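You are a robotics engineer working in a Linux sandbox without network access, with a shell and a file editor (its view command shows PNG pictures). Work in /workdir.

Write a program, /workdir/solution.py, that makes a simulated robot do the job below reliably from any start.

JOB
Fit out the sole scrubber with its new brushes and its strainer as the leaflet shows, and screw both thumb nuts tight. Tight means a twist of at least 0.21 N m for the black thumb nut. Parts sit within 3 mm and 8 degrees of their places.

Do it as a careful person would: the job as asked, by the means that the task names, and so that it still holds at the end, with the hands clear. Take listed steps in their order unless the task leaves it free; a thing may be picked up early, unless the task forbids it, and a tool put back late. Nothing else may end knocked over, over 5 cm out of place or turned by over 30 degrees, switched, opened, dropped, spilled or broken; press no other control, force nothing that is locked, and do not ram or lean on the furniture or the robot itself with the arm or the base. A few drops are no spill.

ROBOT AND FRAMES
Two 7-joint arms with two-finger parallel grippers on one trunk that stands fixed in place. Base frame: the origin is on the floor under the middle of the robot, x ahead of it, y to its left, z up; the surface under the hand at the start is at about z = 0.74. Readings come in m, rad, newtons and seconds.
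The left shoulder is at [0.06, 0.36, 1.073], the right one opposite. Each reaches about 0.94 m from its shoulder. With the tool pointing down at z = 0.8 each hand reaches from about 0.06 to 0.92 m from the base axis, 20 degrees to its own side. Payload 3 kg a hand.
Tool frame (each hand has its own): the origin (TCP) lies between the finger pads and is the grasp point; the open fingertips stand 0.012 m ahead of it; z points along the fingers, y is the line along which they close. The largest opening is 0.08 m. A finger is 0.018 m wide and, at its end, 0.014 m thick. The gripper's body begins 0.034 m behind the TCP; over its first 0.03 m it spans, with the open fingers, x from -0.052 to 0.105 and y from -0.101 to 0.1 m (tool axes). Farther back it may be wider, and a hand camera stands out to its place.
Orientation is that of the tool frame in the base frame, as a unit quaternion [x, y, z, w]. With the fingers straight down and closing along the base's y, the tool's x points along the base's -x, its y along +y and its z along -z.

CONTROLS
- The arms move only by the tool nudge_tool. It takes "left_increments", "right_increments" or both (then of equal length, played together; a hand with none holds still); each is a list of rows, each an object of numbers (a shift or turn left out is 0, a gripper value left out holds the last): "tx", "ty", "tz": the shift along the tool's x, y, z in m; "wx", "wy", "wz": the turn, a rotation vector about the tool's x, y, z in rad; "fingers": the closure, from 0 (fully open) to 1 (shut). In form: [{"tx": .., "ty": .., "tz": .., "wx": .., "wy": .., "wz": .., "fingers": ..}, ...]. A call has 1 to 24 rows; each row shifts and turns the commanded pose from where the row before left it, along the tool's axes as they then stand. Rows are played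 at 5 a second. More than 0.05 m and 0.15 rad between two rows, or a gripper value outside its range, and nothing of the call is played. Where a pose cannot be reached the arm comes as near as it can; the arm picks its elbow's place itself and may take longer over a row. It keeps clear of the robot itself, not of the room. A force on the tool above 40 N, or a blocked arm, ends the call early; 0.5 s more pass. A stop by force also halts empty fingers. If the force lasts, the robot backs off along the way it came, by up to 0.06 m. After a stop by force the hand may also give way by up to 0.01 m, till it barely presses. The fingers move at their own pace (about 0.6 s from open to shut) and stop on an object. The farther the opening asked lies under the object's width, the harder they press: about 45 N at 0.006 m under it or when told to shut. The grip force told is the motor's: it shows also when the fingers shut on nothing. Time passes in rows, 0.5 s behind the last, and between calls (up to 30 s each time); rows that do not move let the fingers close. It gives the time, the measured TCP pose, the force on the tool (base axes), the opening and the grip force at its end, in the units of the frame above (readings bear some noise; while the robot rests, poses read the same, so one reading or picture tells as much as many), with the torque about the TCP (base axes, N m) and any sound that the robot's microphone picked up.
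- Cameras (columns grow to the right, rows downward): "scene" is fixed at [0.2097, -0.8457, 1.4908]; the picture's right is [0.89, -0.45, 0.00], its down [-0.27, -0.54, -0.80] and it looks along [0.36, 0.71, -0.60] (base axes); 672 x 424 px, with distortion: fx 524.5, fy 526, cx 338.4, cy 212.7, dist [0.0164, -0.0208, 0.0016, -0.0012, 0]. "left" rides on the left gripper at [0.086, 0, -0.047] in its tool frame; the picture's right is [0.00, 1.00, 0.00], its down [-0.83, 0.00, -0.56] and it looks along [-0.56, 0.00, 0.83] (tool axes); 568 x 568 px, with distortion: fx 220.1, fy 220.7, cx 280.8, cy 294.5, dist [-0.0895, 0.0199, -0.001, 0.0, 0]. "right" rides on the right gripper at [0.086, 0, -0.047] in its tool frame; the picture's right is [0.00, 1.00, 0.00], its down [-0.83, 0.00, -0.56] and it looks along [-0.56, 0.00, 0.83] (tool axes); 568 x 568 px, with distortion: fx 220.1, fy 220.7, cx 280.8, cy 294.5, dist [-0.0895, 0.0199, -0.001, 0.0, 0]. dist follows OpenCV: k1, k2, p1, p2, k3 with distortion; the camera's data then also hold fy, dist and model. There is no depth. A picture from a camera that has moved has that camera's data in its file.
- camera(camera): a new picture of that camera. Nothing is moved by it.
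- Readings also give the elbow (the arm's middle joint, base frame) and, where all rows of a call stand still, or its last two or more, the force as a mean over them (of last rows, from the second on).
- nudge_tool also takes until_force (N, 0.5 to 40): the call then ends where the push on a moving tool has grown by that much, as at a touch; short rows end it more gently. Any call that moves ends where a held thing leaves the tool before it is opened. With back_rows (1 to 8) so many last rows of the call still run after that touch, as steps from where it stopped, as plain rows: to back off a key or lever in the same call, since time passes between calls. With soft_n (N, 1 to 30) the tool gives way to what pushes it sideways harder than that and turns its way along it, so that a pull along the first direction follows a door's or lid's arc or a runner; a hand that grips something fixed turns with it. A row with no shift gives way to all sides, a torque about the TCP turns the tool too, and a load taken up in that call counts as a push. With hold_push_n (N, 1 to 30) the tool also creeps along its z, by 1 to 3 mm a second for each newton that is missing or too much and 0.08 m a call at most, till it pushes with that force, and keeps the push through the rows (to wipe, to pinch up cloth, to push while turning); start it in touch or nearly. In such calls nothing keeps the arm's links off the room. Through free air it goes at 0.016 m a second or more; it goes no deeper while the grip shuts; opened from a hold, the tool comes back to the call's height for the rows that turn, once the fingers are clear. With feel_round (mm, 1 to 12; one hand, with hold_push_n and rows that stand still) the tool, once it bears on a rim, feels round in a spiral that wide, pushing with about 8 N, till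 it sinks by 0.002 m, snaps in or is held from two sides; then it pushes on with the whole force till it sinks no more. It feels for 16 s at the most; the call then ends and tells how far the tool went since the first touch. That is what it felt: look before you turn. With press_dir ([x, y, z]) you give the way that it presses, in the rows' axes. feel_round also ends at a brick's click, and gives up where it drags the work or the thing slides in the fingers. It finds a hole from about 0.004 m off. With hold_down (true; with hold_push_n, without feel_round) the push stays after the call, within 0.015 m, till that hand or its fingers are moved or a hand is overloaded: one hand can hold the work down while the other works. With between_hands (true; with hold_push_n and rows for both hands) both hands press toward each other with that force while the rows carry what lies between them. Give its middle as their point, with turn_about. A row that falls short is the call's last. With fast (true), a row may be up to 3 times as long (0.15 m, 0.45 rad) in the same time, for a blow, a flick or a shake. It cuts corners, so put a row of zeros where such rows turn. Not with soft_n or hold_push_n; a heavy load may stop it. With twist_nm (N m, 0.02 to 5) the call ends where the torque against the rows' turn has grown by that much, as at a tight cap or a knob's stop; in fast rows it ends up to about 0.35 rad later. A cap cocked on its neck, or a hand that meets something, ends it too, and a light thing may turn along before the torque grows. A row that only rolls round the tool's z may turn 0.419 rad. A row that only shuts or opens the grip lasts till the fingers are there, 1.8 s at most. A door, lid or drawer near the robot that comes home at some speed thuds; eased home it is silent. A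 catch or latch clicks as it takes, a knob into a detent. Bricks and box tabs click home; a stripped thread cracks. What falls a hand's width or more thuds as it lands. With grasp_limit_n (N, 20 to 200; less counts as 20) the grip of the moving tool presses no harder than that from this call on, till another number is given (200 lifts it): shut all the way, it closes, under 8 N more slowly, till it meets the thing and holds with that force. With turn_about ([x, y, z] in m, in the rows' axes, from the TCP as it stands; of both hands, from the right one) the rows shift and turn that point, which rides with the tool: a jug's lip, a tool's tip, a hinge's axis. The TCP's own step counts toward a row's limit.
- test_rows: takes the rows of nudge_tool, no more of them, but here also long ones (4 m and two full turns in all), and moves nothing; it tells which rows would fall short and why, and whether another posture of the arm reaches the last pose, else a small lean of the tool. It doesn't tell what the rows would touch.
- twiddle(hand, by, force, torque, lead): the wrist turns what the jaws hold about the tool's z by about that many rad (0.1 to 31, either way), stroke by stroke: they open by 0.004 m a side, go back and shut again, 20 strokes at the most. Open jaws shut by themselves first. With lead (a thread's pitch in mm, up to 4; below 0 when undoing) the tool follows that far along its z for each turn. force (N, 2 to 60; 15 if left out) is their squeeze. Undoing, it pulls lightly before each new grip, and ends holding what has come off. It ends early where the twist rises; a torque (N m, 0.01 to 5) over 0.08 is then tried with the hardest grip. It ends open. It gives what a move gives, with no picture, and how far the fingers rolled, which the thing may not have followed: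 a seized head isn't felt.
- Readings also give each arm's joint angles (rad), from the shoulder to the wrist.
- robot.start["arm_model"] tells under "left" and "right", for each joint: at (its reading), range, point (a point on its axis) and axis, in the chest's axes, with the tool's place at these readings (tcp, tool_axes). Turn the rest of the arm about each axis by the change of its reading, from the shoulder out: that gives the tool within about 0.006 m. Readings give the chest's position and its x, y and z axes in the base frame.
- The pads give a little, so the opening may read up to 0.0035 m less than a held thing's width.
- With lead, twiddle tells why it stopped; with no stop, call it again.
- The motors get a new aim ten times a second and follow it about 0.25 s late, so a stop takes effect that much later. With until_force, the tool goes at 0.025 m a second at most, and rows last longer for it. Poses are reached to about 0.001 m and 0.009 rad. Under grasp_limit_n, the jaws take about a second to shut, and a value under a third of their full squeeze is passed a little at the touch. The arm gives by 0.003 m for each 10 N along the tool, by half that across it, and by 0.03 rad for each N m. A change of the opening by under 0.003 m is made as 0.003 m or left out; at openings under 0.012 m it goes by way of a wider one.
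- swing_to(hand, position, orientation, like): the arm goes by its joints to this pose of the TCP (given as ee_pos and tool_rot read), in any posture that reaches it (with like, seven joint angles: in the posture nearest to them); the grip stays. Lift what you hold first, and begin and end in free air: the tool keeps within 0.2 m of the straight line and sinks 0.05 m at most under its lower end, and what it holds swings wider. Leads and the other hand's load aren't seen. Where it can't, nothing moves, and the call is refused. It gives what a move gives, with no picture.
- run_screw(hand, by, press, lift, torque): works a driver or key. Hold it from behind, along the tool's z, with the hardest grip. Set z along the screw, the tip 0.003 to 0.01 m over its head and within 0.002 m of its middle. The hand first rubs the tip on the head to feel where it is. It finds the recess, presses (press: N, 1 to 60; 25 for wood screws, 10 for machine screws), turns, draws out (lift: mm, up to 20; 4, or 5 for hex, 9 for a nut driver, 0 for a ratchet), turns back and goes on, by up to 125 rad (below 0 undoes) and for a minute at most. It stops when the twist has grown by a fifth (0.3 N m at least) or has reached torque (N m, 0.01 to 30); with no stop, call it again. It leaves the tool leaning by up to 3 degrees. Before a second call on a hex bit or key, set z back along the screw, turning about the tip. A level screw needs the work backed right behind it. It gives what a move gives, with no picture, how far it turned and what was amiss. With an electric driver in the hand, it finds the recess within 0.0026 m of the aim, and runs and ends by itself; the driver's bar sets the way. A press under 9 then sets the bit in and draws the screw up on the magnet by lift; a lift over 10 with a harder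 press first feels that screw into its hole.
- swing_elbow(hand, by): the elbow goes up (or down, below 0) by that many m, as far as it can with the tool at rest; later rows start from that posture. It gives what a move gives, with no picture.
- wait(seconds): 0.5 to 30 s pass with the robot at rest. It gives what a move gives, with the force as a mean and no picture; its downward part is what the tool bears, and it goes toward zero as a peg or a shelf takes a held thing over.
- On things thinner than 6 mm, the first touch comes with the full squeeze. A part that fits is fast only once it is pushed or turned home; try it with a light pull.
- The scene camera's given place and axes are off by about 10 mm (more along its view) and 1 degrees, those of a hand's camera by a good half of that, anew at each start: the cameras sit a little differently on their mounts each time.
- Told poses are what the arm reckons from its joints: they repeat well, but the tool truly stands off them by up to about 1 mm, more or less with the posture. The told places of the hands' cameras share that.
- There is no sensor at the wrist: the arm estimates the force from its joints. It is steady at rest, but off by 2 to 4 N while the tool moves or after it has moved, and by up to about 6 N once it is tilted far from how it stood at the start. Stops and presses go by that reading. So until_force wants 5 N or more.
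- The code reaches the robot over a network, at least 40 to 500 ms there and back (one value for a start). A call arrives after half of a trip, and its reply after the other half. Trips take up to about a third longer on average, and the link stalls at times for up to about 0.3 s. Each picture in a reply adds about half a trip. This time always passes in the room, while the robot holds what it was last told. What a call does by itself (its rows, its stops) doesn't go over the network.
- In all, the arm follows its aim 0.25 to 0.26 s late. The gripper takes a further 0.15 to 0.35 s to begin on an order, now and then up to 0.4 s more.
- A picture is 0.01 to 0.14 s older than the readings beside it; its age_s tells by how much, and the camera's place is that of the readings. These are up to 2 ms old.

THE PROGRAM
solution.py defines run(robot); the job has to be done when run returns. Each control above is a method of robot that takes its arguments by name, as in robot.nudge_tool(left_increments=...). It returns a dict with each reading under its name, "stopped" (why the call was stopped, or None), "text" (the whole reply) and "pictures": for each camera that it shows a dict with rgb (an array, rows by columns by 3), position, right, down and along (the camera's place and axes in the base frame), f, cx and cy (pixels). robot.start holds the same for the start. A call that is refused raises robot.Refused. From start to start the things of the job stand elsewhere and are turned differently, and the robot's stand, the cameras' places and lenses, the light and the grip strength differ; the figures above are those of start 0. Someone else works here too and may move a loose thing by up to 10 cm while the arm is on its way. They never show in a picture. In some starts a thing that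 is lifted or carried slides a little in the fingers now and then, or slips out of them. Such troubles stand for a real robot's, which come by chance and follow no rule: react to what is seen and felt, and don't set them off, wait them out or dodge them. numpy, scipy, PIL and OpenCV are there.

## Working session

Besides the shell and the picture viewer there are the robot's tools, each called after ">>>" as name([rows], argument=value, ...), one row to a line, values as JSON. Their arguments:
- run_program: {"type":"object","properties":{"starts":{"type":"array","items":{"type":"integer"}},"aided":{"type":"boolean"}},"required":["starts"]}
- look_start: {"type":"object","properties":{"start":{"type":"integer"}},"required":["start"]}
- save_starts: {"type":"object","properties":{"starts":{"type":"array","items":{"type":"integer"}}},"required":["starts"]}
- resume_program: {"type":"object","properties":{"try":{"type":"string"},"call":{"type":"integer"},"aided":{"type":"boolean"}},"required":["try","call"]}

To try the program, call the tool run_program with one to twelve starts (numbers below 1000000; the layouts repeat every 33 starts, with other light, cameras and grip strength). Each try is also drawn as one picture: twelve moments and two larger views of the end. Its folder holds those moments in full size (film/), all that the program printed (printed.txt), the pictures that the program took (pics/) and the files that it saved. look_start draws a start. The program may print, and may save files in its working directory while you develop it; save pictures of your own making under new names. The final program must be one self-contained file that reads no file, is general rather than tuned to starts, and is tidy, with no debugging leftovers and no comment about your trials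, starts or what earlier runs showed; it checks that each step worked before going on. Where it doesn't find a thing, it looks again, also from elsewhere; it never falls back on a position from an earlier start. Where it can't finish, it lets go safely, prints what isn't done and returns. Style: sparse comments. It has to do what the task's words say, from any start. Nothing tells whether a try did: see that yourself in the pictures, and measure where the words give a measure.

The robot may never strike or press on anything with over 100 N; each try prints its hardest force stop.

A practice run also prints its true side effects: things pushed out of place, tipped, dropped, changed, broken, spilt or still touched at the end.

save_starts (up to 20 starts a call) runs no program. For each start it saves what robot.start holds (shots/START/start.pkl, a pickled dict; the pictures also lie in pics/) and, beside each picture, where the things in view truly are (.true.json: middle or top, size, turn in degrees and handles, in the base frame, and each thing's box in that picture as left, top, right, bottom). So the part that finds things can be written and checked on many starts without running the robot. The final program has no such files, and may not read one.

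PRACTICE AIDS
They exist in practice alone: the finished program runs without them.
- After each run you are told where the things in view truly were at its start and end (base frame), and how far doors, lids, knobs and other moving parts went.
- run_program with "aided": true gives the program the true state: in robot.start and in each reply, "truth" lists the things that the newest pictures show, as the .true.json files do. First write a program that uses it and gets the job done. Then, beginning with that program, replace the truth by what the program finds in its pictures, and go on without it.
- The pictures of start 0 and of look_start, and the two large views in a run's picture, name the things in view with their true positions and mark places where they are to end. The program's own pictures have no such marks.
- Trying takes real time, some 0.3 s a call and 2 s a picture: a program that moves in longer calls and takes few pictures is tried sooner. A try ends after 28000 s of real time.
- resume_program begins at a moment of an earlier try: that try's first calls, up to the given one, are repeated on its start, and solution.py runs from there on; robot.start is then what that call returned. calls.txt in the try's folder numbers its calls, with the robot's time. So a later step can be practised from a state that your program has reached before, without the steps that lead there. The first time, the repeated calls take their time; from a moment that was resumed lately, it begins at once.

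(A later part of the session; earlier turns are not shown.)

```bash
cd /workdir && cat src/d_job.py
```

```text
# ---------------------------------------------------------------- the job

Place = namedtuple("Place", "kind x y z")
Plan = namedtuple("Plan", "cost arm part pick put place laid", defaults=(None, None))
CALIBRATION_POSES = ((-0.04, 0.05, 0.0, -0.3), (0.03, 0.07, 0.9, 0.15), (0.03, 0.05, 0.0, 0.4),
                     (0.0, 0.02, -1.3, 0.1), (-0.03, 0.03, -2.6, 0.0))
SURVEY_SPOTS = ((0.45, 0.13), (0.62, 0.13), (0.78, 0.15), (0.78, 0.43), (0.62, 0.45), (0.45, 0.43))
PECKS = sorted(product(range(-3, 4), range(-2, 3), [0]), key=lambda peck: peck[0] ** 2 + 1.5 * peck[1] ** 2)[:27]
PECK_STEP = 0.0012
THREAD_LENGTH, THREAD_TURN, PITCH = 0.007, 39.0, 1.25
SNUG, TIGHT, LOOSENING = 0.15, 0.3, 0.9
TRIES = 8


def steps():
    """The leaflet's steps, each a list of places on the body."""
    yield [Place(STRAINER, *DRAIN, -POCKET_DEPTH)]
    yield [Place(STRIP, *slot, -POCKET_DEPTH) for slot in SLOTS]
    z = 0.0
    for kind in STACK:
        yield [Place(kind, *spindle, z) for spindle in SPINDLES]
        z += kind.height


def part_at(place, body):
    return Part(place.kind, Frame(*body.to_world(place[1:]), body.yaw))


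def release_opening(kind):
    return kind.width + (0.006 if kind is STRIP else 0.012)


def depths(place):
    """Heights over the seat: where the part can first touch, under which it is in, and where it is let go."""
    if place.z < 0:
        return -place.z, 0.005, -0.002
    tip = SPINDLE_HEIGHT - place.z
    if place.kind is NUT:
        return tip, THREAD_LENGTH + 0.0033, THREAD_LENGTH - 0.004
    return tip, max(SHAFT_HEIGHT - 0.008 - place.z, 0.0065), max(tip - 0.029 - place.kind.grip_height, 0)


class Job:
    def __init__(self, robot):
        self.robot = robot
        self.arms = [Arm(robot, name) for name in ("left", "right")]
        self.leaflet, self.loose, self.fitted, self.upset, self.failed = None, [], [], set(), []

    @property
    def open_places(self):
        return [place for places in steps() for place in places if place not in self.fitted]

    # ------------------------------------------------------------ getting about

    @staticmethod
    def deck(arm):
        return Solid(0, -BODY_HEIGHT, 0, BODY_HALF, arm.body)

    def fixtures(self, arm, place=None):
        """The leaflet and the scrubber, deck first, but for the spindle of that place."""
        spindles = [s for s in SPINDLES if place is None or s != place[1:3]]
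        things = [self.deck(arm), foot(arm.body)]
        things += [Solid(0.006, 0, SPINDLE_HEIGHT, frame=Frame(*arm.body.to_world([*s, 0]), 0)) for s in spindles]
        things += [part_at(p, arm.body).hull for p in self.fitted if p.z < 0 or p[1:3] in spindles]
        return things + [self.leaflet] * (self.leaflet is not None)

    def obstacles(self, arm, but=None):
        return self.fixtures(arm) + [part.hull for part in self.loose if part is not but]

    def route(self, arm, goal):
        """Waypoints up, across and down to the goal."""
        tall = [thing for thing in self.fixtures(arm) if thing.highest > arm.table + 0.1]
        for extra in (0.0, 0.03, 0.06, 0.09):
            ends = [at_height(pose, max(pose[2], arm.table + TRAVEL_HEIGHT + extra)) for pose in (arm.pose, goal)]
            path = np.array([within_reach(arm, pose) for pose in np.linspace(*ends, 25)])
            if (clearances(arm, path, OPEN, tall).min() > 0.02
                    and (self.leaflet is None or self.leaflet.distance(path[:, :3]).min() > 0.1)):
                break
        return [*(ends if np.allclose(path, np.linspace(*ends, 25)) else path[::6]), goal]

    def unwind(self, arm):
#D        log('  unwind', arm.read('joint angles'))
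        arm.move(*self.route(arm, arm.home))
        arm.swing_home()

    def travel(self, arm, goal, opening=None):
        """Returns why the arm stopped early, or None."""
        stopped = arm.move(*self.route(arm, goal), opening=opening)
        if stopped == FELL_SHORT:
#D            log('  SHORT', arm.pose, goal, [l for l in arm.reply['text'].splitlines() if 'short' in l])
            self.unwind(arm)
            stopped = arm.move(*self.route(arm, goal), opening=opening)
#D        if stopped: log('  TRAVEL', stopped, arm.pose, goal)
        return stopped

    def park(self, arm):
        pose = np.array([0.48, arm.side * 0.62, TABLE_Z + 0.3, 0, 0, 0])
        if np.abs(arm.pose - pose).max() > 0.03:
            self.travel(arm, pose)

    def use(self, arm):
        self.park(self.arms[self.arms[0] is arm])
        if (np.abs(arm.read("joint angles")[[2, 4]]) > [1.0, 1.8]).any():
            self.unwind(arm)

    # ------------------------------------------------------------ looking round

    def find_body(self):
        body = rough_body([View(self.robot.start["pictures"][arm.name], arm.mount) for arm in self.arms])
        for arm in self.arms:
            arm.body = body or Frame(0, 0, TABLE_Z + BODY_HEIGHT, 0)
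        for arm, x in product(self.arms, (0.5, 0.65)):
            if body is None:
                self.use(arm)
                self.travel(arm, np.array([x, arm.side * 0.1, TABLE_Z + 0.34, 0, 0, 0]))
                body = rough_body([arm.look()])
        if body is None:
            raise Trouble("the scrubber's body is not to be seen")
        for arm in self.arms:
            arm.body = body

    def calibrate(self, arm):
        """Find the camera's mount and the body from views of the deck and one light touch on it."""
        self.use(arm)
        views = []
        for height in (0.195, 0.24):
            for x, y, yaw, tilt in CALIBRATION_POSES:
                pose = np.r_[arm.body.to_world([x, arm.side * y, height]), arm.side * yaw, tilt, 0]
                self.travel(arm, within_reach(arm, pose), OPEN)
                views.append(arm.look())
            _, body, good = calibrate(views, arm.body)
            if good:
                break
        else:
            raise Trouble(f"the {arm.name} camera does not make out the deck's edges")
        pose = np.r_[body.to_world([-0.045, arm.side * 0.07, 0.024]), 0, 0, 0]
        self.travel(arm, pose, opening=0.02)
        touched = arm.move(raised(pose, -0.024), step=0.002, until_force=5)
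        arm.rest()
        deck_z = arm.measured()[2] - 0.012 if touched else None
        arm.mount, arm.body, _ = calibrate(views, body, deck_z)
#D        log('cal', arm.name, arm.mount * 1000, arm.body.origin, round(arm.body.yaw, 4), bool(touched))

    def survey(self, shift=0.0):
        """Find the loose parts afresh, and the leaflet if it is not yet known."""
        views = []
        for arm in sorted(self.arms, key=lambda arm: abs(arm.pose[1])):
            self.use(arm)
            for x, y in SURVEY_SPOTS:
                pose = np.array([x - abs(shift), arm.side * (y + shift), arm.table + 0.25, 8 * shift, 0, 0])
                self.travel(arm, within_reach(arm, pose), OPEN)
                views.append(arm.look())
#D                note('sv', views[-1])
        self.leaflet = self.leaflet or find_leaflet(views, arm.body)
        if self.leaflet is None:
            raise Trouble("the leaflet's stand is not to be seen")
        kinds = [place.kind for place in self.open_places]
        upset = [kind for kind in self.upset if kind in kinds]
        self.loose = find_parts(views, kinds, upset, self.loose, self.fixtures(arm))
        fits = [locate_fallen(part, self.look_round(part, self.arms), [self.deck(arm)])
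                for part in self.loose if part.kind in upset]
#D        for r in fits: log(' inspect', r[1].kind.name, r[1].spot * 1000, '%d:%.2f' % (np.degrees(np.arccos(r[1].frame.lie[2, 2])), r[0]), 'true []')
        fits = apart(fits, self.fixtures(arm)[1:])
        self.loose = ([part for part in self.loose if part.kind not in upset]
                      + share_out(fits, [kind for kind in kinds if kind in upset]))
#D        log('survey', len(self.loose), 'of', len(kinds), *[(p.kind.name, int(np.degrees(np.arccos(p.frame.lie[2, 2])))) for p in self.loose if not p.upright]); note('survey', job=self)

    def look_round(self, part, arms):
        """Close views of a part from two sides, by the arm that gets there best."""
        def rating(arm):
            return (pose_costs(arm, poses, OPEN, self.obstacles(arm)) + 50 * (poses[:, 2] - part.middle[2])
                    + 60 * share_hidden(poses, part, self.fixtures(arm)))

        poses = np.array([(*part.middle + height * UP, yaw, tilt, 0)
                          for height, yaw, tilt in product((LOOK_HEIGHT, LOOK_HEIGHT + 0.045), YAWS, TILTS[::4])])
        costs, arm = min(((rating(arm), arm) for arm in arms), key=lambda option: option[0].min())
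        views = []
        while len(views) < 2 and np.isfinite(costs.min()):
            pose = poses[costs.argmin()]
            self.use(arm)
            self.travel(arm, pose, OPEN)
            views.append(arm.look())
#D            note('insp', views[-1], part=part, body=arm.body)
            costs[np.cos(poses[:, 3] - pose[3]) > 0.3] = np.inf
        return views

    # ------------------------------------------------------------ planning

    def pick_options(self, arm, part, grasps):
        poses = grip_poses(part, grasps)
        obstacles = self.obstacles(arm, part)
        targets = [part.hull, obstacles.pop(0)] if part.on_deck else [part.hull]
        costs = pose_costs(arm, poses, part.width + 0.012, obstacles, targets)
        costs += 8 * share_hidden(raised(poses, LOOK_HEIGHT), part, self.fixtures(arm))
        for plan in self.failed:
            costs += 8 * (plan.arm is arm) * (np.abs(poses - plan.pick) < [0.012, 0.012, 1, 0.4, 0.2, 1]).all(-1)
        return poses, costs

    def put_options(self, arm, place, grasps):
        poses = raised(grip_poses(part_at(place, arm.body), grasps), depths(place)[2])
        deck, *others = self.fixtures(arm, place)
        return poses, pose_costs(arm, poses, release_opening(place.kind), others, [deck])

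    def direct_plan(self, part, place):
        """The best way to bring an upright part to its place in one grip."""
        grasps, plans = exact_grasps(part.kind), []
        for arm in self.arms:
            picks, pick_costs = self.pick_options(arm, part, grasps)
            puts, put_costs = self.put_options(arm, place, grasps)
            costs = pick_costs.min(1) + put_costs.min(1) + (0 if part.upright else np.inf)
            k = costs.argmin()
            plans.append(Plan(costs[k], arm, part, picks[k, pick_costs[k].argmin()], puts[k, put_costs[k].argmin()],
                              place))
        return min(plans, key=lambda plan: plan.cost)

    def staging_plan(self, part):
        """The best way to lay a part down, as upright as may be, where it can then be taken well; or None."""
        options, grasps = [], rough_grasps(part)
        for arm in self.arms:
            picks, costs = self.pick_options(arm, part, grasps)
            costs += (grasps[:, :1] / grasps[:, 0].max()) ** 2
            good = np.isfinite(costs) & (costs <= np.sort(costs, 1)[:, 2:3])
            for pick, cost in zip(picks[good], costs[good]):
                extra, put = setting_down(part, pick)
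                options.append(Plan(cost + extra, arm, part, pick, put))
        best = {}
        for plan in sorted(options, key=lambda plan: plan.cost):
            best.setdefault((plan.arm, round(2 * plan.put[4])), plan)
        return next(filter(None, map(self.at_free_spot, best.values())), None)

    def at_free_spot(self, plan):
        arm, part = plan.arm, plan.part
        place = next(place for place in self.open_places if place.kind is part.kind)
        obstacles = self.obstacles(arm, part)
        spots = np.array(list(product(np.arange(0.38, 0.77, 0.03), np.arange(-0.54, 0.55, 0.03), [arm.table])))
        room = np.min([obstacle.distance(spots) for obstacle in obstacles], 0) - part.kind.radius
        way = np.linalg.norm(spots - part.middle, axis=1)
        for spot in spots[np.argsort(way - 20 * np.minimum(room, 0.06))][:80]:
            puts = np.c_[spot + turn(2, YAWS) @ plan.put[:3], YAWS, np.tile(plan.put[4:], (len(YAWS), 1))]
            costs = pose_costs(arm, puts, part.width + 0.012, obstacles) - 8 * plan.put[4] ** 2
            put = puts[costs.argmin()]
            laid = resting(part.kind, spot, put[3])
            if costs.min() < 25 and self.direct_plan(laid, place).cost < 20:
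                if part.needs_upending:
                    x, y, _ = tool_axes(put) @ (part.frame.axes[:, 2] @ tool_axes(plan.pick))
                    laid = resting(part.kind, spot, np.arctan2(y, x), ON_END)
                return plan._replace(put=put, laid=laid)
        return None

    def choose(self, places):
        parts = [part for part in self.loose if part.kind is places[0].kind]
        parts = [part for part in parts if part.on_deck] or parts
        if not parts:
            raise Mishap("none is to be seen")
        plans = {(part, place): self.direct_plan(part, place) for part in parts for place in places}
        count = min(len(parts), len(places))
        pairings = [[plans[pair] for pair in zip(some, others)]
                    for some in permutations(parts, count) for others in combinations(places, count)]
        pairing = min(pairings, key=lambda pairing: sum(min(plan.cost, 100) for plan in pairing))
        plan = min(pairing, key=lambda plan: plan.cost)
        if plan.cost > 20:
            plan = min([plan, *filter(None, map(self.staging_plan, parts))],
                       key=lambda plan: plan.cost + 15 * (plan.place is None))
        if np.isinf(plan.cost):
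            plan = self.clearing_plan(plan.part)
        return plan

    def clearing_plan(self, part):
        """A way to move one of the neighbours that keep the hands from the part."""
        poses, opening = grip_poses(part, rough_grasps(part)).reshape(-1, 6), part.width + 0.012
        others = [other for other in self.loose if other is not part]
        for arm in self.arms:
            costs = pose_costs(arm, poses, opening, self.fixtures(arm), [part.hull])
            room = clearances(arm, poses[[costs.argmin()]], opening, [other.hull for other in others])[0]
            if np.isfinite(costs.min()):
                for plan in filter(None, map(self.staging_plan, compress(others, room < 0.004))):
                    return plan
        raise Mishap("the hands cannot get at it")

    # ------------------------------------------------------------ handling

    def look_closely(self, plan):
        """The part as the hand sees it from above the grip, and from two more sides if that leaves a doubt."""
        arm, part, above = plan.arm, plan.part, raised(plan.pick, LOOK_HEIGHT)
        self.use(arm)
        if self.travel(arm, above, OPEN):
            raise Mishap("the hand did not get there")
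        view = arm.look()
        score, seen = locate(part, [view], [self.deck(arm)], 0.018)
        if score < LEAST_SCORE or np.linalg.norm(seen.spot - part.spot) > 0.0025:
#D            log(' SURPRISE %.2f' % score, (seen.frame.origin - part.frame.origin)[:2] * 1000)
            score, seen = locate(part, [view, *self.look_round(part, [arm])], [self.deck(arm)], 0.018)
            if self.travel(arm, above, OPEN):
                raise Mishap("the hand did not get there")
#D        note('pick', view, part=seen); log(' look %.2f' % score, (seen.frame.origin - part.frame.origin)[:2] * 1000, 'q', arm.read('joint angles').round(1), 'w %.0f' % wrist_error(arm))
        if score < LEAST_SCORE:
            raise Mishap("it is no longer where it was")
        return seen

    def take(self, plan, seen):
        """Grip the part. Returns where its origin then is in the tool's frame."""
        arm, part, opening = plan.arm, plan.part, plan.part.width + 0.012
        pose = np.r_[seen.frame.to_world(part.frame.to_local(plan.pick[:3])), plan.pick[3:]]
        pose[3] += seen.frame.yaw - part.frame.yaw
        arm.move(raised(pose, LOOK_HEIGHT - 0.01), opening=opening)
        if arm.move(pose, step=0.004, until_force=8) and arm.pose[2] > pose[2] + (0.003 if plan.place else 0.007):
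#D            log(' DESCENT', (arm.pose - pose) * 1000, arm.read('contact_force')); note('blocked', arm.look())
            raise Mishap("something is in the hand's way")
        arm.fingers(0)
#D        note('grip', arm.look(), part=seen, gap=arm.gap, pose=arm.measured()); log(' gap %.1f' % ((arm.gap - part.width) * 1000), (arm.measured() - pose)[:3] * 1000, arm.read('grasp_force'))
        if abs(arm.gap - part.width) > (0.003 if plan.place else 0.006):
            arm.fingers(opening)
            raise Mishap("the fingers did not close on it")
        grip = arm.measured()
        return (seen.frame.origin - grip[:3]) @ tool_axes(grip) * [1, 0, 1]

    def carry(self, arm, goal):
        stopped = arm.move(raised(arm.pose, 0.03), step=0.015) or self.travel(arm, goal)
        if not arm.holding:
#D            note('lost', arm.look())
            raise Mishap("it slipped from the fingers")
        if stopped:
            raise Mishap("the hand did not get there")

    def lay_down(self, arm, pose):
        if np.linalg.norm(arm.pose[:3] - pose[:3]) > 0.04:
            self.travel(arm, raised(pose, 0.04))
        if arm.holding:
            arm.move(pose, step=0.004, until_force=6)
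#D            log(' laid', (arm.measured() - pose) * 1000); note('laid', arm.look())
            arm.fingers(arm.gap + 0.016)

    def insert(self, arm, place, seated):
        """Lower the part into its place; where it meets a rim, try a little to the side.

        A first touch that comes early shows how far the part has slid down in the fingers.
        """
        first, inside, last = depths(place)
        arm.move(raised(seated, first + 0.02))
        start, slid, stops = first + 0.01, 0.0, {}
        for _ in PECKS:
            peck = next(peck for peck in PECKS if stops.get(peck, 0) < inside + slid)
            aim = seated + np.r_[turn(2, seated[3]) @ peck * PECK_STEP, 0, 0, 0]
            arm.settle(raised(aim, start))
            arm.move(raised(aim, last), step=0.004, until_force=8)
            arm.rest()
#D            log(' in', np.array(peck[:2]) * 1.2, (arm.measured() - seated)[:3] * 1000, round((inside + slid) * 1000), arm.read('contact_force'))
#D            if not stops: note('in', arm.look())
            if not arm.holding:
                raise Mishap("it slipped from the fingers")
            stops[peck] = arm.measured()[2] - seated[2]
            if stops[peck] < inside + slid:
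                return
            start, slid = stops[peck] + 0.009, max(slid, stops[peck] - first - 0.001)
            arm.move(at_height(arm.pose, seated[2] + start), step=0.01)
        raise Mishap("it does not go into its place")

    def draw_in(self, arm, held):
        """A strip's free end can hang on the pocket's rim; draw the held end up to its wall to let it drop."""
        way = turn(2, arm.pose[3])[:, 0] * np.copysign(0.008, held[0])
#D        start = arm.measured()
        stopped = arm.move(arm.pose + np.r_[way, 0, 0, 0], step=0.001, until_force=8)
#D        log(' drawn', bool(stopped), (arm.measured() - start)[:3] * 1000, arm.read('contact_force'), held * 1000)
        if not stopped:
            raise Mishap("it is not in its pocket")

    def twiddle(self, arm, by, torque):
        """Returns how far the fingers rolled and whether the twist reached that torque."""
        arm.reply = self.robot.twiddle(hand=arm.name, by=by, force=30, torque=torque, lead=np.sign(by) * PITCH)
        arm.pose = arm.measured()
#D        log(' twiddle', torque, arm.reply['stopped'], arm.reply['fingers rolled'], arm.pose[:3], arm.gap)
        return arm.reply["fingers rolled"], "torque" in (arm.reply["stopped"] or "")

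    def screw(self, arm):
        """Run the nut down till it stands the full twist twice; one that binds early or never is taken off again.

        The last strokes are short, as a weak grip can slip round the nut.
        """
        rolled, snug, stood = 0.0, False, 0
        for _ in range(36):
            by, torque = (0.5, TIGHT) if snug else (float(np.clip(THREAD_TURN + 3 - rolled, 4, 20)), SNUG)
            more, reached = self.twiddle(arm, by, torque)
            rolled, stood = rolled + more, stood + (snug and reached)
            down = rolled > 0.8 * THREAD_TURN
            snug = reached or (snug and down)
            if stood == 2 and down:
                return
            if stood == 2 or rolled > 2.5 * THREAD_TURN:
                break
        for _ in range(4):
            if not arm.holding:
                self.twiddle(arm, -20, LOOSENING)
        if arm.move(raised(arm.pose, 0.02), step=0.002, until_force=10):
            arm.fingers(release_opening(NUT))
            raise Trouble("a thumb nut is neither tight nor off its spindle")
        raise Mishap("it does not run down its thread")

    def shows_seated(self, arm, place, view, least):
        """Whether the part shows at its seat, and better there than anywhere above it."""
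        seat = part_at(place, refit_body(view, arm.body))
        screens = [self.deck(arm)] if place.z < 0 else []
        above = [] if place.z < 0 else np.arange(0.009, depths(place)[0] + 0.003, 0.004)
        score, *others = (search(Part(seat.kind, seat.frame.moved(z * UP)), [view], screens, 0.002, 0.0007)[0]
                          for z in (0, *above))
#D        note('done', view, place=place, body=arm.body); log(' seated %.2f %.2f' % (score, max([0, *others])))
        return score > max([least, *others])

    def is_seated(self, arm, place, over, felt_in):
        """Look at the place from up to three sides; a part that was not felt going in has to show more plainly."""
        least = (0.19 if place.kind.fuzzy else 0.32) * (0.7 if felt_in else 1)
        for attitude in (over[3:], (0, 0, 0), (-1.2 * arm.side, 0, 0)):
            self.travel(arm, within_reach(arm, np.r_[over[:3], attitude]), OPEN)
            if self.shows_seated(arm, place, arm.look(), least):
                return True
        return False

    def seated_pose(self, plan, held):
        """The tool's pose with the part in its place, by a fresh look at the body."""
        arm = plan.arm
        view = arm.look()
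        body = refit_body(view, arm.body)
#D        note('over', view, gap=arm.gap, body=body); log(' body', (body.origin - arm.body.origin)[:2] * 1000, round(body.yaw - arm.body.yaw, 4), 'q', arm.read('joint angles').round(1), 'w %.0f' % wrist_error(arm))
        pose = plan.put + [0, 0, 0, body.yaw - arm.body.yaw, 0, 0]
        pose[:3] = body.to_world(plan.place[1:]) - tool_axes(pose) @ held
        return pose

    def put(self, plan, held):
        arm, place = plan.arm, plan.place
        over = within_reach(arm, at_height(plan.put, arm.table + TRAVEL_HEIGHT))
        try:
            self.carry(arm, over)
            self.insert(arm, place, self.seated_pose(plan, held))
        except Mishap:
            lost_over_place = not arm.holding and np.linalg.norm((arm.pose - over)[:2]) < 0.02
            if lost_over_place and place.kind is not NUT and self.is_seated(arm, place, over, felt_in=False):
#D                log(' FELL IN')
                return
            raise
        if place.kind is STRIP:
            self.draw_in(arm, held)
        elif place.kind is NUT:
            self.screw(arm)
        arm.fingers(release_opening(place.kind))
        arm.move(at_height(arm.pose, over[2] - 0.03))
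        if not self.is_seated(arm, place, over, felt_in=True):
#D            log(' NOT SEATED'); return
            raise Trouble(f"a {place.kind.name} is not down in its place")

    def carry_out(self, plan):
        arm = plan.arm
        try:
            seen = self.look_closely(plan)
            if np.linalg.norm(seen.spot - plan.part.spot) > 0.006:
#D                log(' SHIFTED')
                self.loose.append(seen)
            elif plan.place:
                self.put(plan, self.take(plan, seen))
                self.fitted.append(plan.place)
            else:
                self.take(plan, seen)
                self.carry(arm, raised(plan.put, 0.04))
                self.lay_down(arm, plan.put)
                self.loose.append(plan.laid)
            self.loose.remove(plan.part)
        except Mishap:
            self.failed.append(plan)
            raise
        finally:
            if arm.holding:
                self.lay_down(arm, plan.pick)
            if arm.pose[2] < arm.table + LOOK_HEIGHT:
                arm.move(raised(arm.pose, LOOK_HEIGHT))

    def fit(self, places):
        kind, mishaps = places[0].kind, []
        for _ in range(3 * TRIES):
            try:
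                plan = self.choose([place for place in places if place not in self.fitted])
#D                log(kind.name, plan.arm.name, '%.1f' % plan.cost, plan.pick, plan.put, 'Place' if plan.place else 'STAGE')
                self.carry_out(plan)
                if all(place in self.fitted for place in places):
                    return
                if not plan.part.upright and not plan.part.needs_upending:
                    self.survey()
            except Mishap as mishap:
#D                log(' MISHAP', mishap)
#D                if len(mishaps) > 1 and all('cannot get' in str(m) or 'none is' in str(m) for m in mishaps[-2:] + [mishap]): mishaps = [mishap] * TRIES
                mishaps.append(mishap)
                if len(mishaps) > TRIES:
                    raise Trouble(f"a {kind.name} could not be fitted: {mishap}") from None
                self.upset.add(kind)
                self.survey(0.03 * (len(mishaps) % 3 - 1))
        raise Trouble(f"a {kind.name} could not be set upright")

    def work(self):
        self.find_body()
        for arm in self.arms:
            self.calibrate(arm)
        self.survey()
        for places in steps():
            self.fit(places)


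def run(robot):
#D    robot = Spy(robot)
    job = Job(robot)
    try:
        job.work()
    except (Trouble, robot.Refused) as trouble:
        print(f"Stopped: {trouble}. Not fitted:", ", ".join(place.kind.name for place in job.open_places))
#D    except Exception:
#D        import traceback; print(traceback.format_exc()[-600:])
    for arm in job.arms:
        job.park(arm)
#D    robot.finish()
```

```bash
cd /workdir && head -c 3500 runs/041_start176/log.txt; echo; ls runs/041_start176 | head -20; cat dev.py; cat src/dbg.py
```

```text
20 cal left [6.9, -1.8, -12.1, 4.3, -1.9, -11.7] [0.615, -0.051, 0.79] 0.0028 True
21   SHORT [0.475, 0.619, 1.041, 0.004, 0.0, -0.004] [0.48, 0.62, 1.04, 0.0, 0.0, 0.0] []
21   unwind [-0.257, -0.143, -0.297, 2.309, -0.047, 0.972, -0.52]
43 cal right [7.3, 4.0, 7.9, 1.0, -2.3, -3.4] [0.615, -0.051, 0.79] -0.002 True
80 survey 19 of 19
80 strainer right 1.0 [0.81, -0.067, 0.766, 0.524, -0.175, 0.0] [0.557, -0.051, 0.805, 0.175, -0.175, 0.0] Place
84  look 0.46 [-0.2, 0.1] q [0.2, 1.0, 0.3, 1.1, -0.3, 0.9, -0.0] w 10
89  gap -0.5 [-1.3, -0.3, 0.506] 33.2
91   SOUND heard: thud
91   STOP stopped in row 14 (right hand): the held thing left the tool; the commanded pose is now the measured one
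91   TRAVEL stopped in row 14 (right hand): the held thing left the tool; the commanded pose is now the measured one [0.56, -0.051, 0.981, 0.177, -0.176, -0.006] [0.557, -0.051, 0.98, 0.175, -0.175, 0.0]
96  seated 0.39 0.00
96  FELL IN
96 red strip brush left 1.4 [0.689, 0.265, 0.772, 1.432, 0.175, 0.0] [0.671, -0.026, 0.809, 0.003, 0.175, 0.0] Place
100  look 0.75 [-0.4, 0.7] q [0.1, 0.5, 0.0, 1.9, 0.2, 0.8, 1.4] w 4
105  gap -1.1 [-0.32, -0.368, -1.594] 32.5
109  body [0.2, -0.1] 0.0003 q [0.4, 0.8, 0.3, 1.2, -0.1, 1.4, 0.6] w 8
113  in [0.0, 0.0] [-0.0, -0.2, 9.5] 5 [0.2, 2.4, 0.6]
121  in [-1.2, 0.0] [-1.0, 0.2, 9.0] 5 [0.4, 2.1, 0.6]
125  in [1.2, 0.0] [1.4, 0.0, 10.5] 5 [0.3, 0.6, 0.6]
130  in [0.0, -1.2] [0.2, -1.0, 10.5] 5 [1.3, 2.0, -1.2]
134  in [0.0, 1.2] [-0.7, 0.9, 8.9] 5 [-0.1, 1.7, -1.2]
142  in [-1.2, -1.2] [-0.7, -0.4, 9.9] 5 [0.9, 3.8, 0.3]
147  in [-1.2, 1.2] [-0.745, 0.95, -0.558] 5 [-0.1, 1.2, 2.8]
148  drawn True [0.2, -0.2, 0.0] [-1.7, 2.0, 2.5] [29.7, -0.0, 36.5]
153  seated 0.71 0.00
153 red strip brush right 15.5 [0.821, -0.345, 0.773, 1.101, -0.349, 0.0] [0.599, -0.076, 0.811, -0.002, -0.349, 0.0] Place
157  look 0.52 [-1.2, 1.1] q [-0.1, 0.8, 0.1, 1.4, 0.3, 0.8, -1.4] w 8
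162  gap -1.1 [-0.376, 1.147, -0.568] 32.5
166  body [-0.2, 0.5] 0.0008 q [0.7, 0.2, -0.2, 2.2, -0.3, 0.5, 0.7] w 10
174  in [0.0, 0.0] [0.023, 0.119, -1.354] 5 [-0.8, 2.1, 1.5]
177  drawn True [-0.6, -0.1, -0.1] [-0.3, 0.6, 1.8] [-21.6, -0.0, 42.9]
182  seated 0.46 0.00
182 splash disc right 0.0 [0.428, -0.066, 0.756, 0.175, 0.0, 0.0] [0.635, -0.133, 0.889, 0.175, 0.0, 0.0] Place
185  look 0.62 [-0.2, 0.5] q [0.8, 0.2, -0.1, 2.5, 0.0, 0.5, 0.5] w 1
190  gap 0.6 [0.3, 0.3, -0.314] 32.5
194  body [-0.2, -0.2] 0.0005 q [0.6, 0.3, -0.3, 1.9, 0.1, 0.9, 0.1] w 6
198  in [0.0, 0.0] [0.2, 0.4, 82.0] 106 [-0.6, 0.2, 0.7]
205  seated 0.49 0.35
205 splash disc left 0.1 [0.565, 0.182, 0.756, -0.524, 0.0, 0.0] [0.635, 0.031, 0.889, -0.175, 0.0, 0.0] Place
209  look 0.54 [0.0, -0.2] q [0.1, 0.3, 0.2, 2.3, -0.1, 0.5, -0.1] w 7
214  gap -0.4 [-0.0, 1.0, -0.714] 33.5
218  body [0.3, 0.3] 0.0003 q [0.3, 0.4, 0.2, 1.7, -0.1, 1.0, 0.4] w 7
222  in [0.0, 0.0] [0.1, 0.8, 81.2] 106 [0.1, -0.2, 0.8]
229  seated 0.52 0.34
229 black ring left 0.0 [0.561, 0.288, 0.755, 0.0, 0.0, 0.0] [0.635, 0.031, 0.889, -0.175, 0.0, 0.0] Place
232  look 0.44 [-0.6, -0.7] q [0.1, 0.3, 0.1, 2.4, -0.0, 0.5, 0.2] w 3
237  gap 0.4 [0.2, 0.7, 0.786] 33.2
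241  body [0.3, 0.2] 0.0003 q [0.3, 0.4, 0.2, 1.7, -0.1, 1.0, 0.4] w 6
245  in [0.0, 0.0] [0.1, 0.6, 68.9] 92 [0.0, 1.5, 0.0]
252  seated 0.28 0.14
252 black ring right 0.2 [0.788, -0.198, 0.756, 0.0, 0.087, 0.0] [0.635, -0.133, 0.89, 0.175, 0.087, 0.0] Place
256  look 0.42 [-0.2, 0.7] q [0.4, 1.0, -0.3, 1.2, 0.3, 1.1, 0.1] w 9
261  gap 0.4 [-0.8, -1.1
calls.txt
film
film.png
log.txt
notes.pkl
pics
printed.txt
solution.py
import sys,pickle,glob,json,importlib.util,numpy as np,cv2
from mont import mont
def lib(*names):
    from build import build; src=build(True)
    import os; f='/tmp/sol%d.py'%os.getpid(); open(f,'w').write(src)
    spec=importlib.util.spec_from_file_location('sol',f); m=importlib.util.module_from_spec(spec); spec.loader.exec_module(m); return m
S=lib()
def mk(d):
    v=S.View.__new__(S.View); v.hand_open=True; v.__dict__.update(d); v.rgb=v.rgb.astype(np.float32); return v
def data(run):
    D=pickle.load(open(run+'/data.pkl','rb'))
    for n in('left','right'):
        for k in('cal','survey'): D[n][k]=[mk(d) for d in D[n][k]]
    return D
def bgr(v): return v.rgb[:,:,::-1].astype(np.uint8).copy()
def truth(s):
    T={}
    for c in('scene','left','right'):
        for t in json.load(open(f'/workdir/shots/{s%33}/pics/000_{c}.true.json'))['things']: T[(t['name'],*t['centre'])]=t
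    return list(T.values())
def ortho(v,c,z,half=0.04,res=0.0005):
    g=np.arange(-half,half,res); X,Y=np.meshgrid(c[0]-g,c[1]-g,indexing='ij')
    return S.sample(v.rgb,v.project(np.stack([X,Y,np.full_like(X,z)],-1)))
NM={'splash disc':S.DISC,'black brush ring':S.BLACK_RING,'blue brush ring':S.BLUE_RING,'white brush ring':S.WHITE_RING,'orange spacer':S.SPACER,'clamp flange':S.FLANGE,'red strip brush':S.STRIP,'drain strainer':S.STRAINER}
np.set_printoptions(precision=3,suppress=True,linewidth=200)
import os
KINDS={k.name:k for k in S.KIT}
def unplain(x):
    if isinstance(x,tuple) and x and x[0]=='Frame': return S.Frame(*x[1:])
    if isinstance(x,tuple) and x and x[0]=='Part': return S.Part(KINDS[x[1]],unplain(x[2]))
    if isinstance(x,tuple) and x and x[0]=='Place': return S.Place(KINDS[x[1]],*x[2:])
    return x
class N(dict):
    def __getattr__(s,k):
        if k=='v':
            if '_v' not in s: s['_v']=mk(dict(s['view'],rgb=cv2.imread(s['file'])[:,:,::-1]))
            return s['_v']
        return unplain(s[k])
def notes(run,off=0):
    run=run if run.startswith('runs') else 'runs/'+run
    calls=[int(l.split()[0]) for l in open(run+'/calls.txt') if l.strip().endswith('camera')]
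    pics=sorted((f for f in glob.glob(run+'/pics/*.png') if not os.path.basename(f).startswith('000')),key=lambda f:int(os.path.basename(f).split('_')[0]))
    out=[]
    for n in pickle.load(open(run+'/notes.pkl','rb')):
        n=N(n); n['run']=run
        if 'pic' in n: n['file']=pics[len(pics)-len(calls)+calls.index(off+int(n['pic'].split('_')[0]))]
        out.append(n)
    return out
def crop(v,point,half=70,k=4,pts=None,text=None):
    c=v.project(point)
    M=np.array([[k,0,k*(half-c[0])],[0,k,k*(half-c[1])]]); im=cv2.warpAffine(bgr(v),M,(int(2*half*k),int(2*half*k)),flags=cv2.INTER_CUBIC)
    if pts is not None:
        for u in v.project(pts): cv2.circle(im,tuple(np.round(M@np.r_[u,1]).astype(int).tolist()),1,(0,255,0),-1)
    if text: cv2.putText(im,text,(4,16),0,0.5,(0,255,255),1)
    return im
def outline(v,p):
    sh=~S.hidden(p.kind.points,p.frame.to_local(v.at),p.kind.solids,0.03,12)
    return p.frame.to_world(p.kind.points[sh])
import types
def job_of(n,s,fitted=0):
    J=S.Job(types.SimpleNamespace(start=pickle.load(open(f'shots/{s%33}/start.pkl','rb')))); d=n['job']
    for a,b,m in zip(J.arms,d['bodies'],d['mounts']): a.body=unplain(b); a.mount=m
    J.loose=[unplain(p) for p in d['loose']]; J.leaflet=S.Leaflet(unplain(d['leaflet']))
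    J.fitted=[unplain(p) for p in d['fitted']] if 'fitted' in d else J.open_places[:fitted]
    return J

import pickle
DEBUG = {}
NOTES = []
np.set_printoptions(precision=3, suppress=True, linewidth=200)
LOG = []
def log(*a):
    LOG.append('%d ' % DEBUG.get('calls', 0) + ' '.join(str(np.round(x, 3 if np.abs(x).max() < 4 and x.size != 2 else 1).tolist()) if isinstance(x, np.ndarray) else str(x) for x in a))
    if len(LOG) % 10 == 0: open('log.txt', 'w').write('\n'.join(LOG) + '\n')
def plain(x):
    if isinstance(x, Frame): return ('Frame', *x.origin, x.yaw) + (() if x.lie is UPRIGHT else (x.lie,))
    if isinstance(x, Part): return ('Part', x.kind.name, plain(x.frame))
    if isinstance(x, Place): return ('Place', x.kind.name, *x[1:])
    if isinstance(x, Job): return dict(loose=[plain(p) for p in x.loose], leaflet=plain(x.leaflet.frame), bodies=[plain(a.body) for a in x.arms], mounts=[a.mount for a in x.arms], fitted=[plain(p) for p in x.fitted])
    return x
def note(label, view=None, **info):
    d = dict(label=label, call=DEBUG.get('calls'), **{k: plain(v) for k, v in info.items()})
    if view is not None:
        d['view'] = {k: v for k, v in view.__dict__.items() if k not in ('rgb', 'edges', 'red_edges')}; d['pic'] = DEBUG['pic']; d['truth'] = DEBUG.get('truth')
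    NOTES.append(d)
class Spy:
    def __init__(self, robot):
        self.r, self.start, self.Refused = robot, robot.start, robot.Refused; DEBUG['calls'] = 0
    def __getattr__(self, name):
        def call(**k):
            rep = getattr(self.r, name)(**k); DEBUG['calls'] += 1
            if name == 'camera': DEBUG['pic'] = '%03d_%s' % (DEBUG['calls'], k['camera']); DEBUG['truth'] = rep.get('truth')
            for line in rep['text'].splitlines():
                if any(w in line.lower() for w in ('sound', 'heard', 'thud', 'click', 'microphone')): log('  SOUND', line[:200])
            if rep.get('stopped') and 'changed by as much' not in rep['stopped'] and name != 'twiddle': log('  STOP', rep['stopped'])
            return rep
        return call
    def finish(self):
        open('log.txt', 'w').write('\n'.join(LOG) + '\n'); pickle.dump(NOTES, open('notes.pkl', 'wb'))
def wrist_error(arm):
    m = arm.robot.start['arm_model'][arm.name]; q = arm.read('joint angles'); p = np.array(m['point'][5], float)
    for k in range(4, -1, -1):
        p = Rotation.from_rotvec(np.array(m['axis'][k]) * (q[k] - m['at'][k])).apply(p - m['point'][k]) + m['point'][k]
    return 1000 * np.linalg.norm(p + arm.robot.start['chest position'] - wrist(arm, arm.measured())[0])
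KIT = [place.kind for places in steps() for place in places]
```

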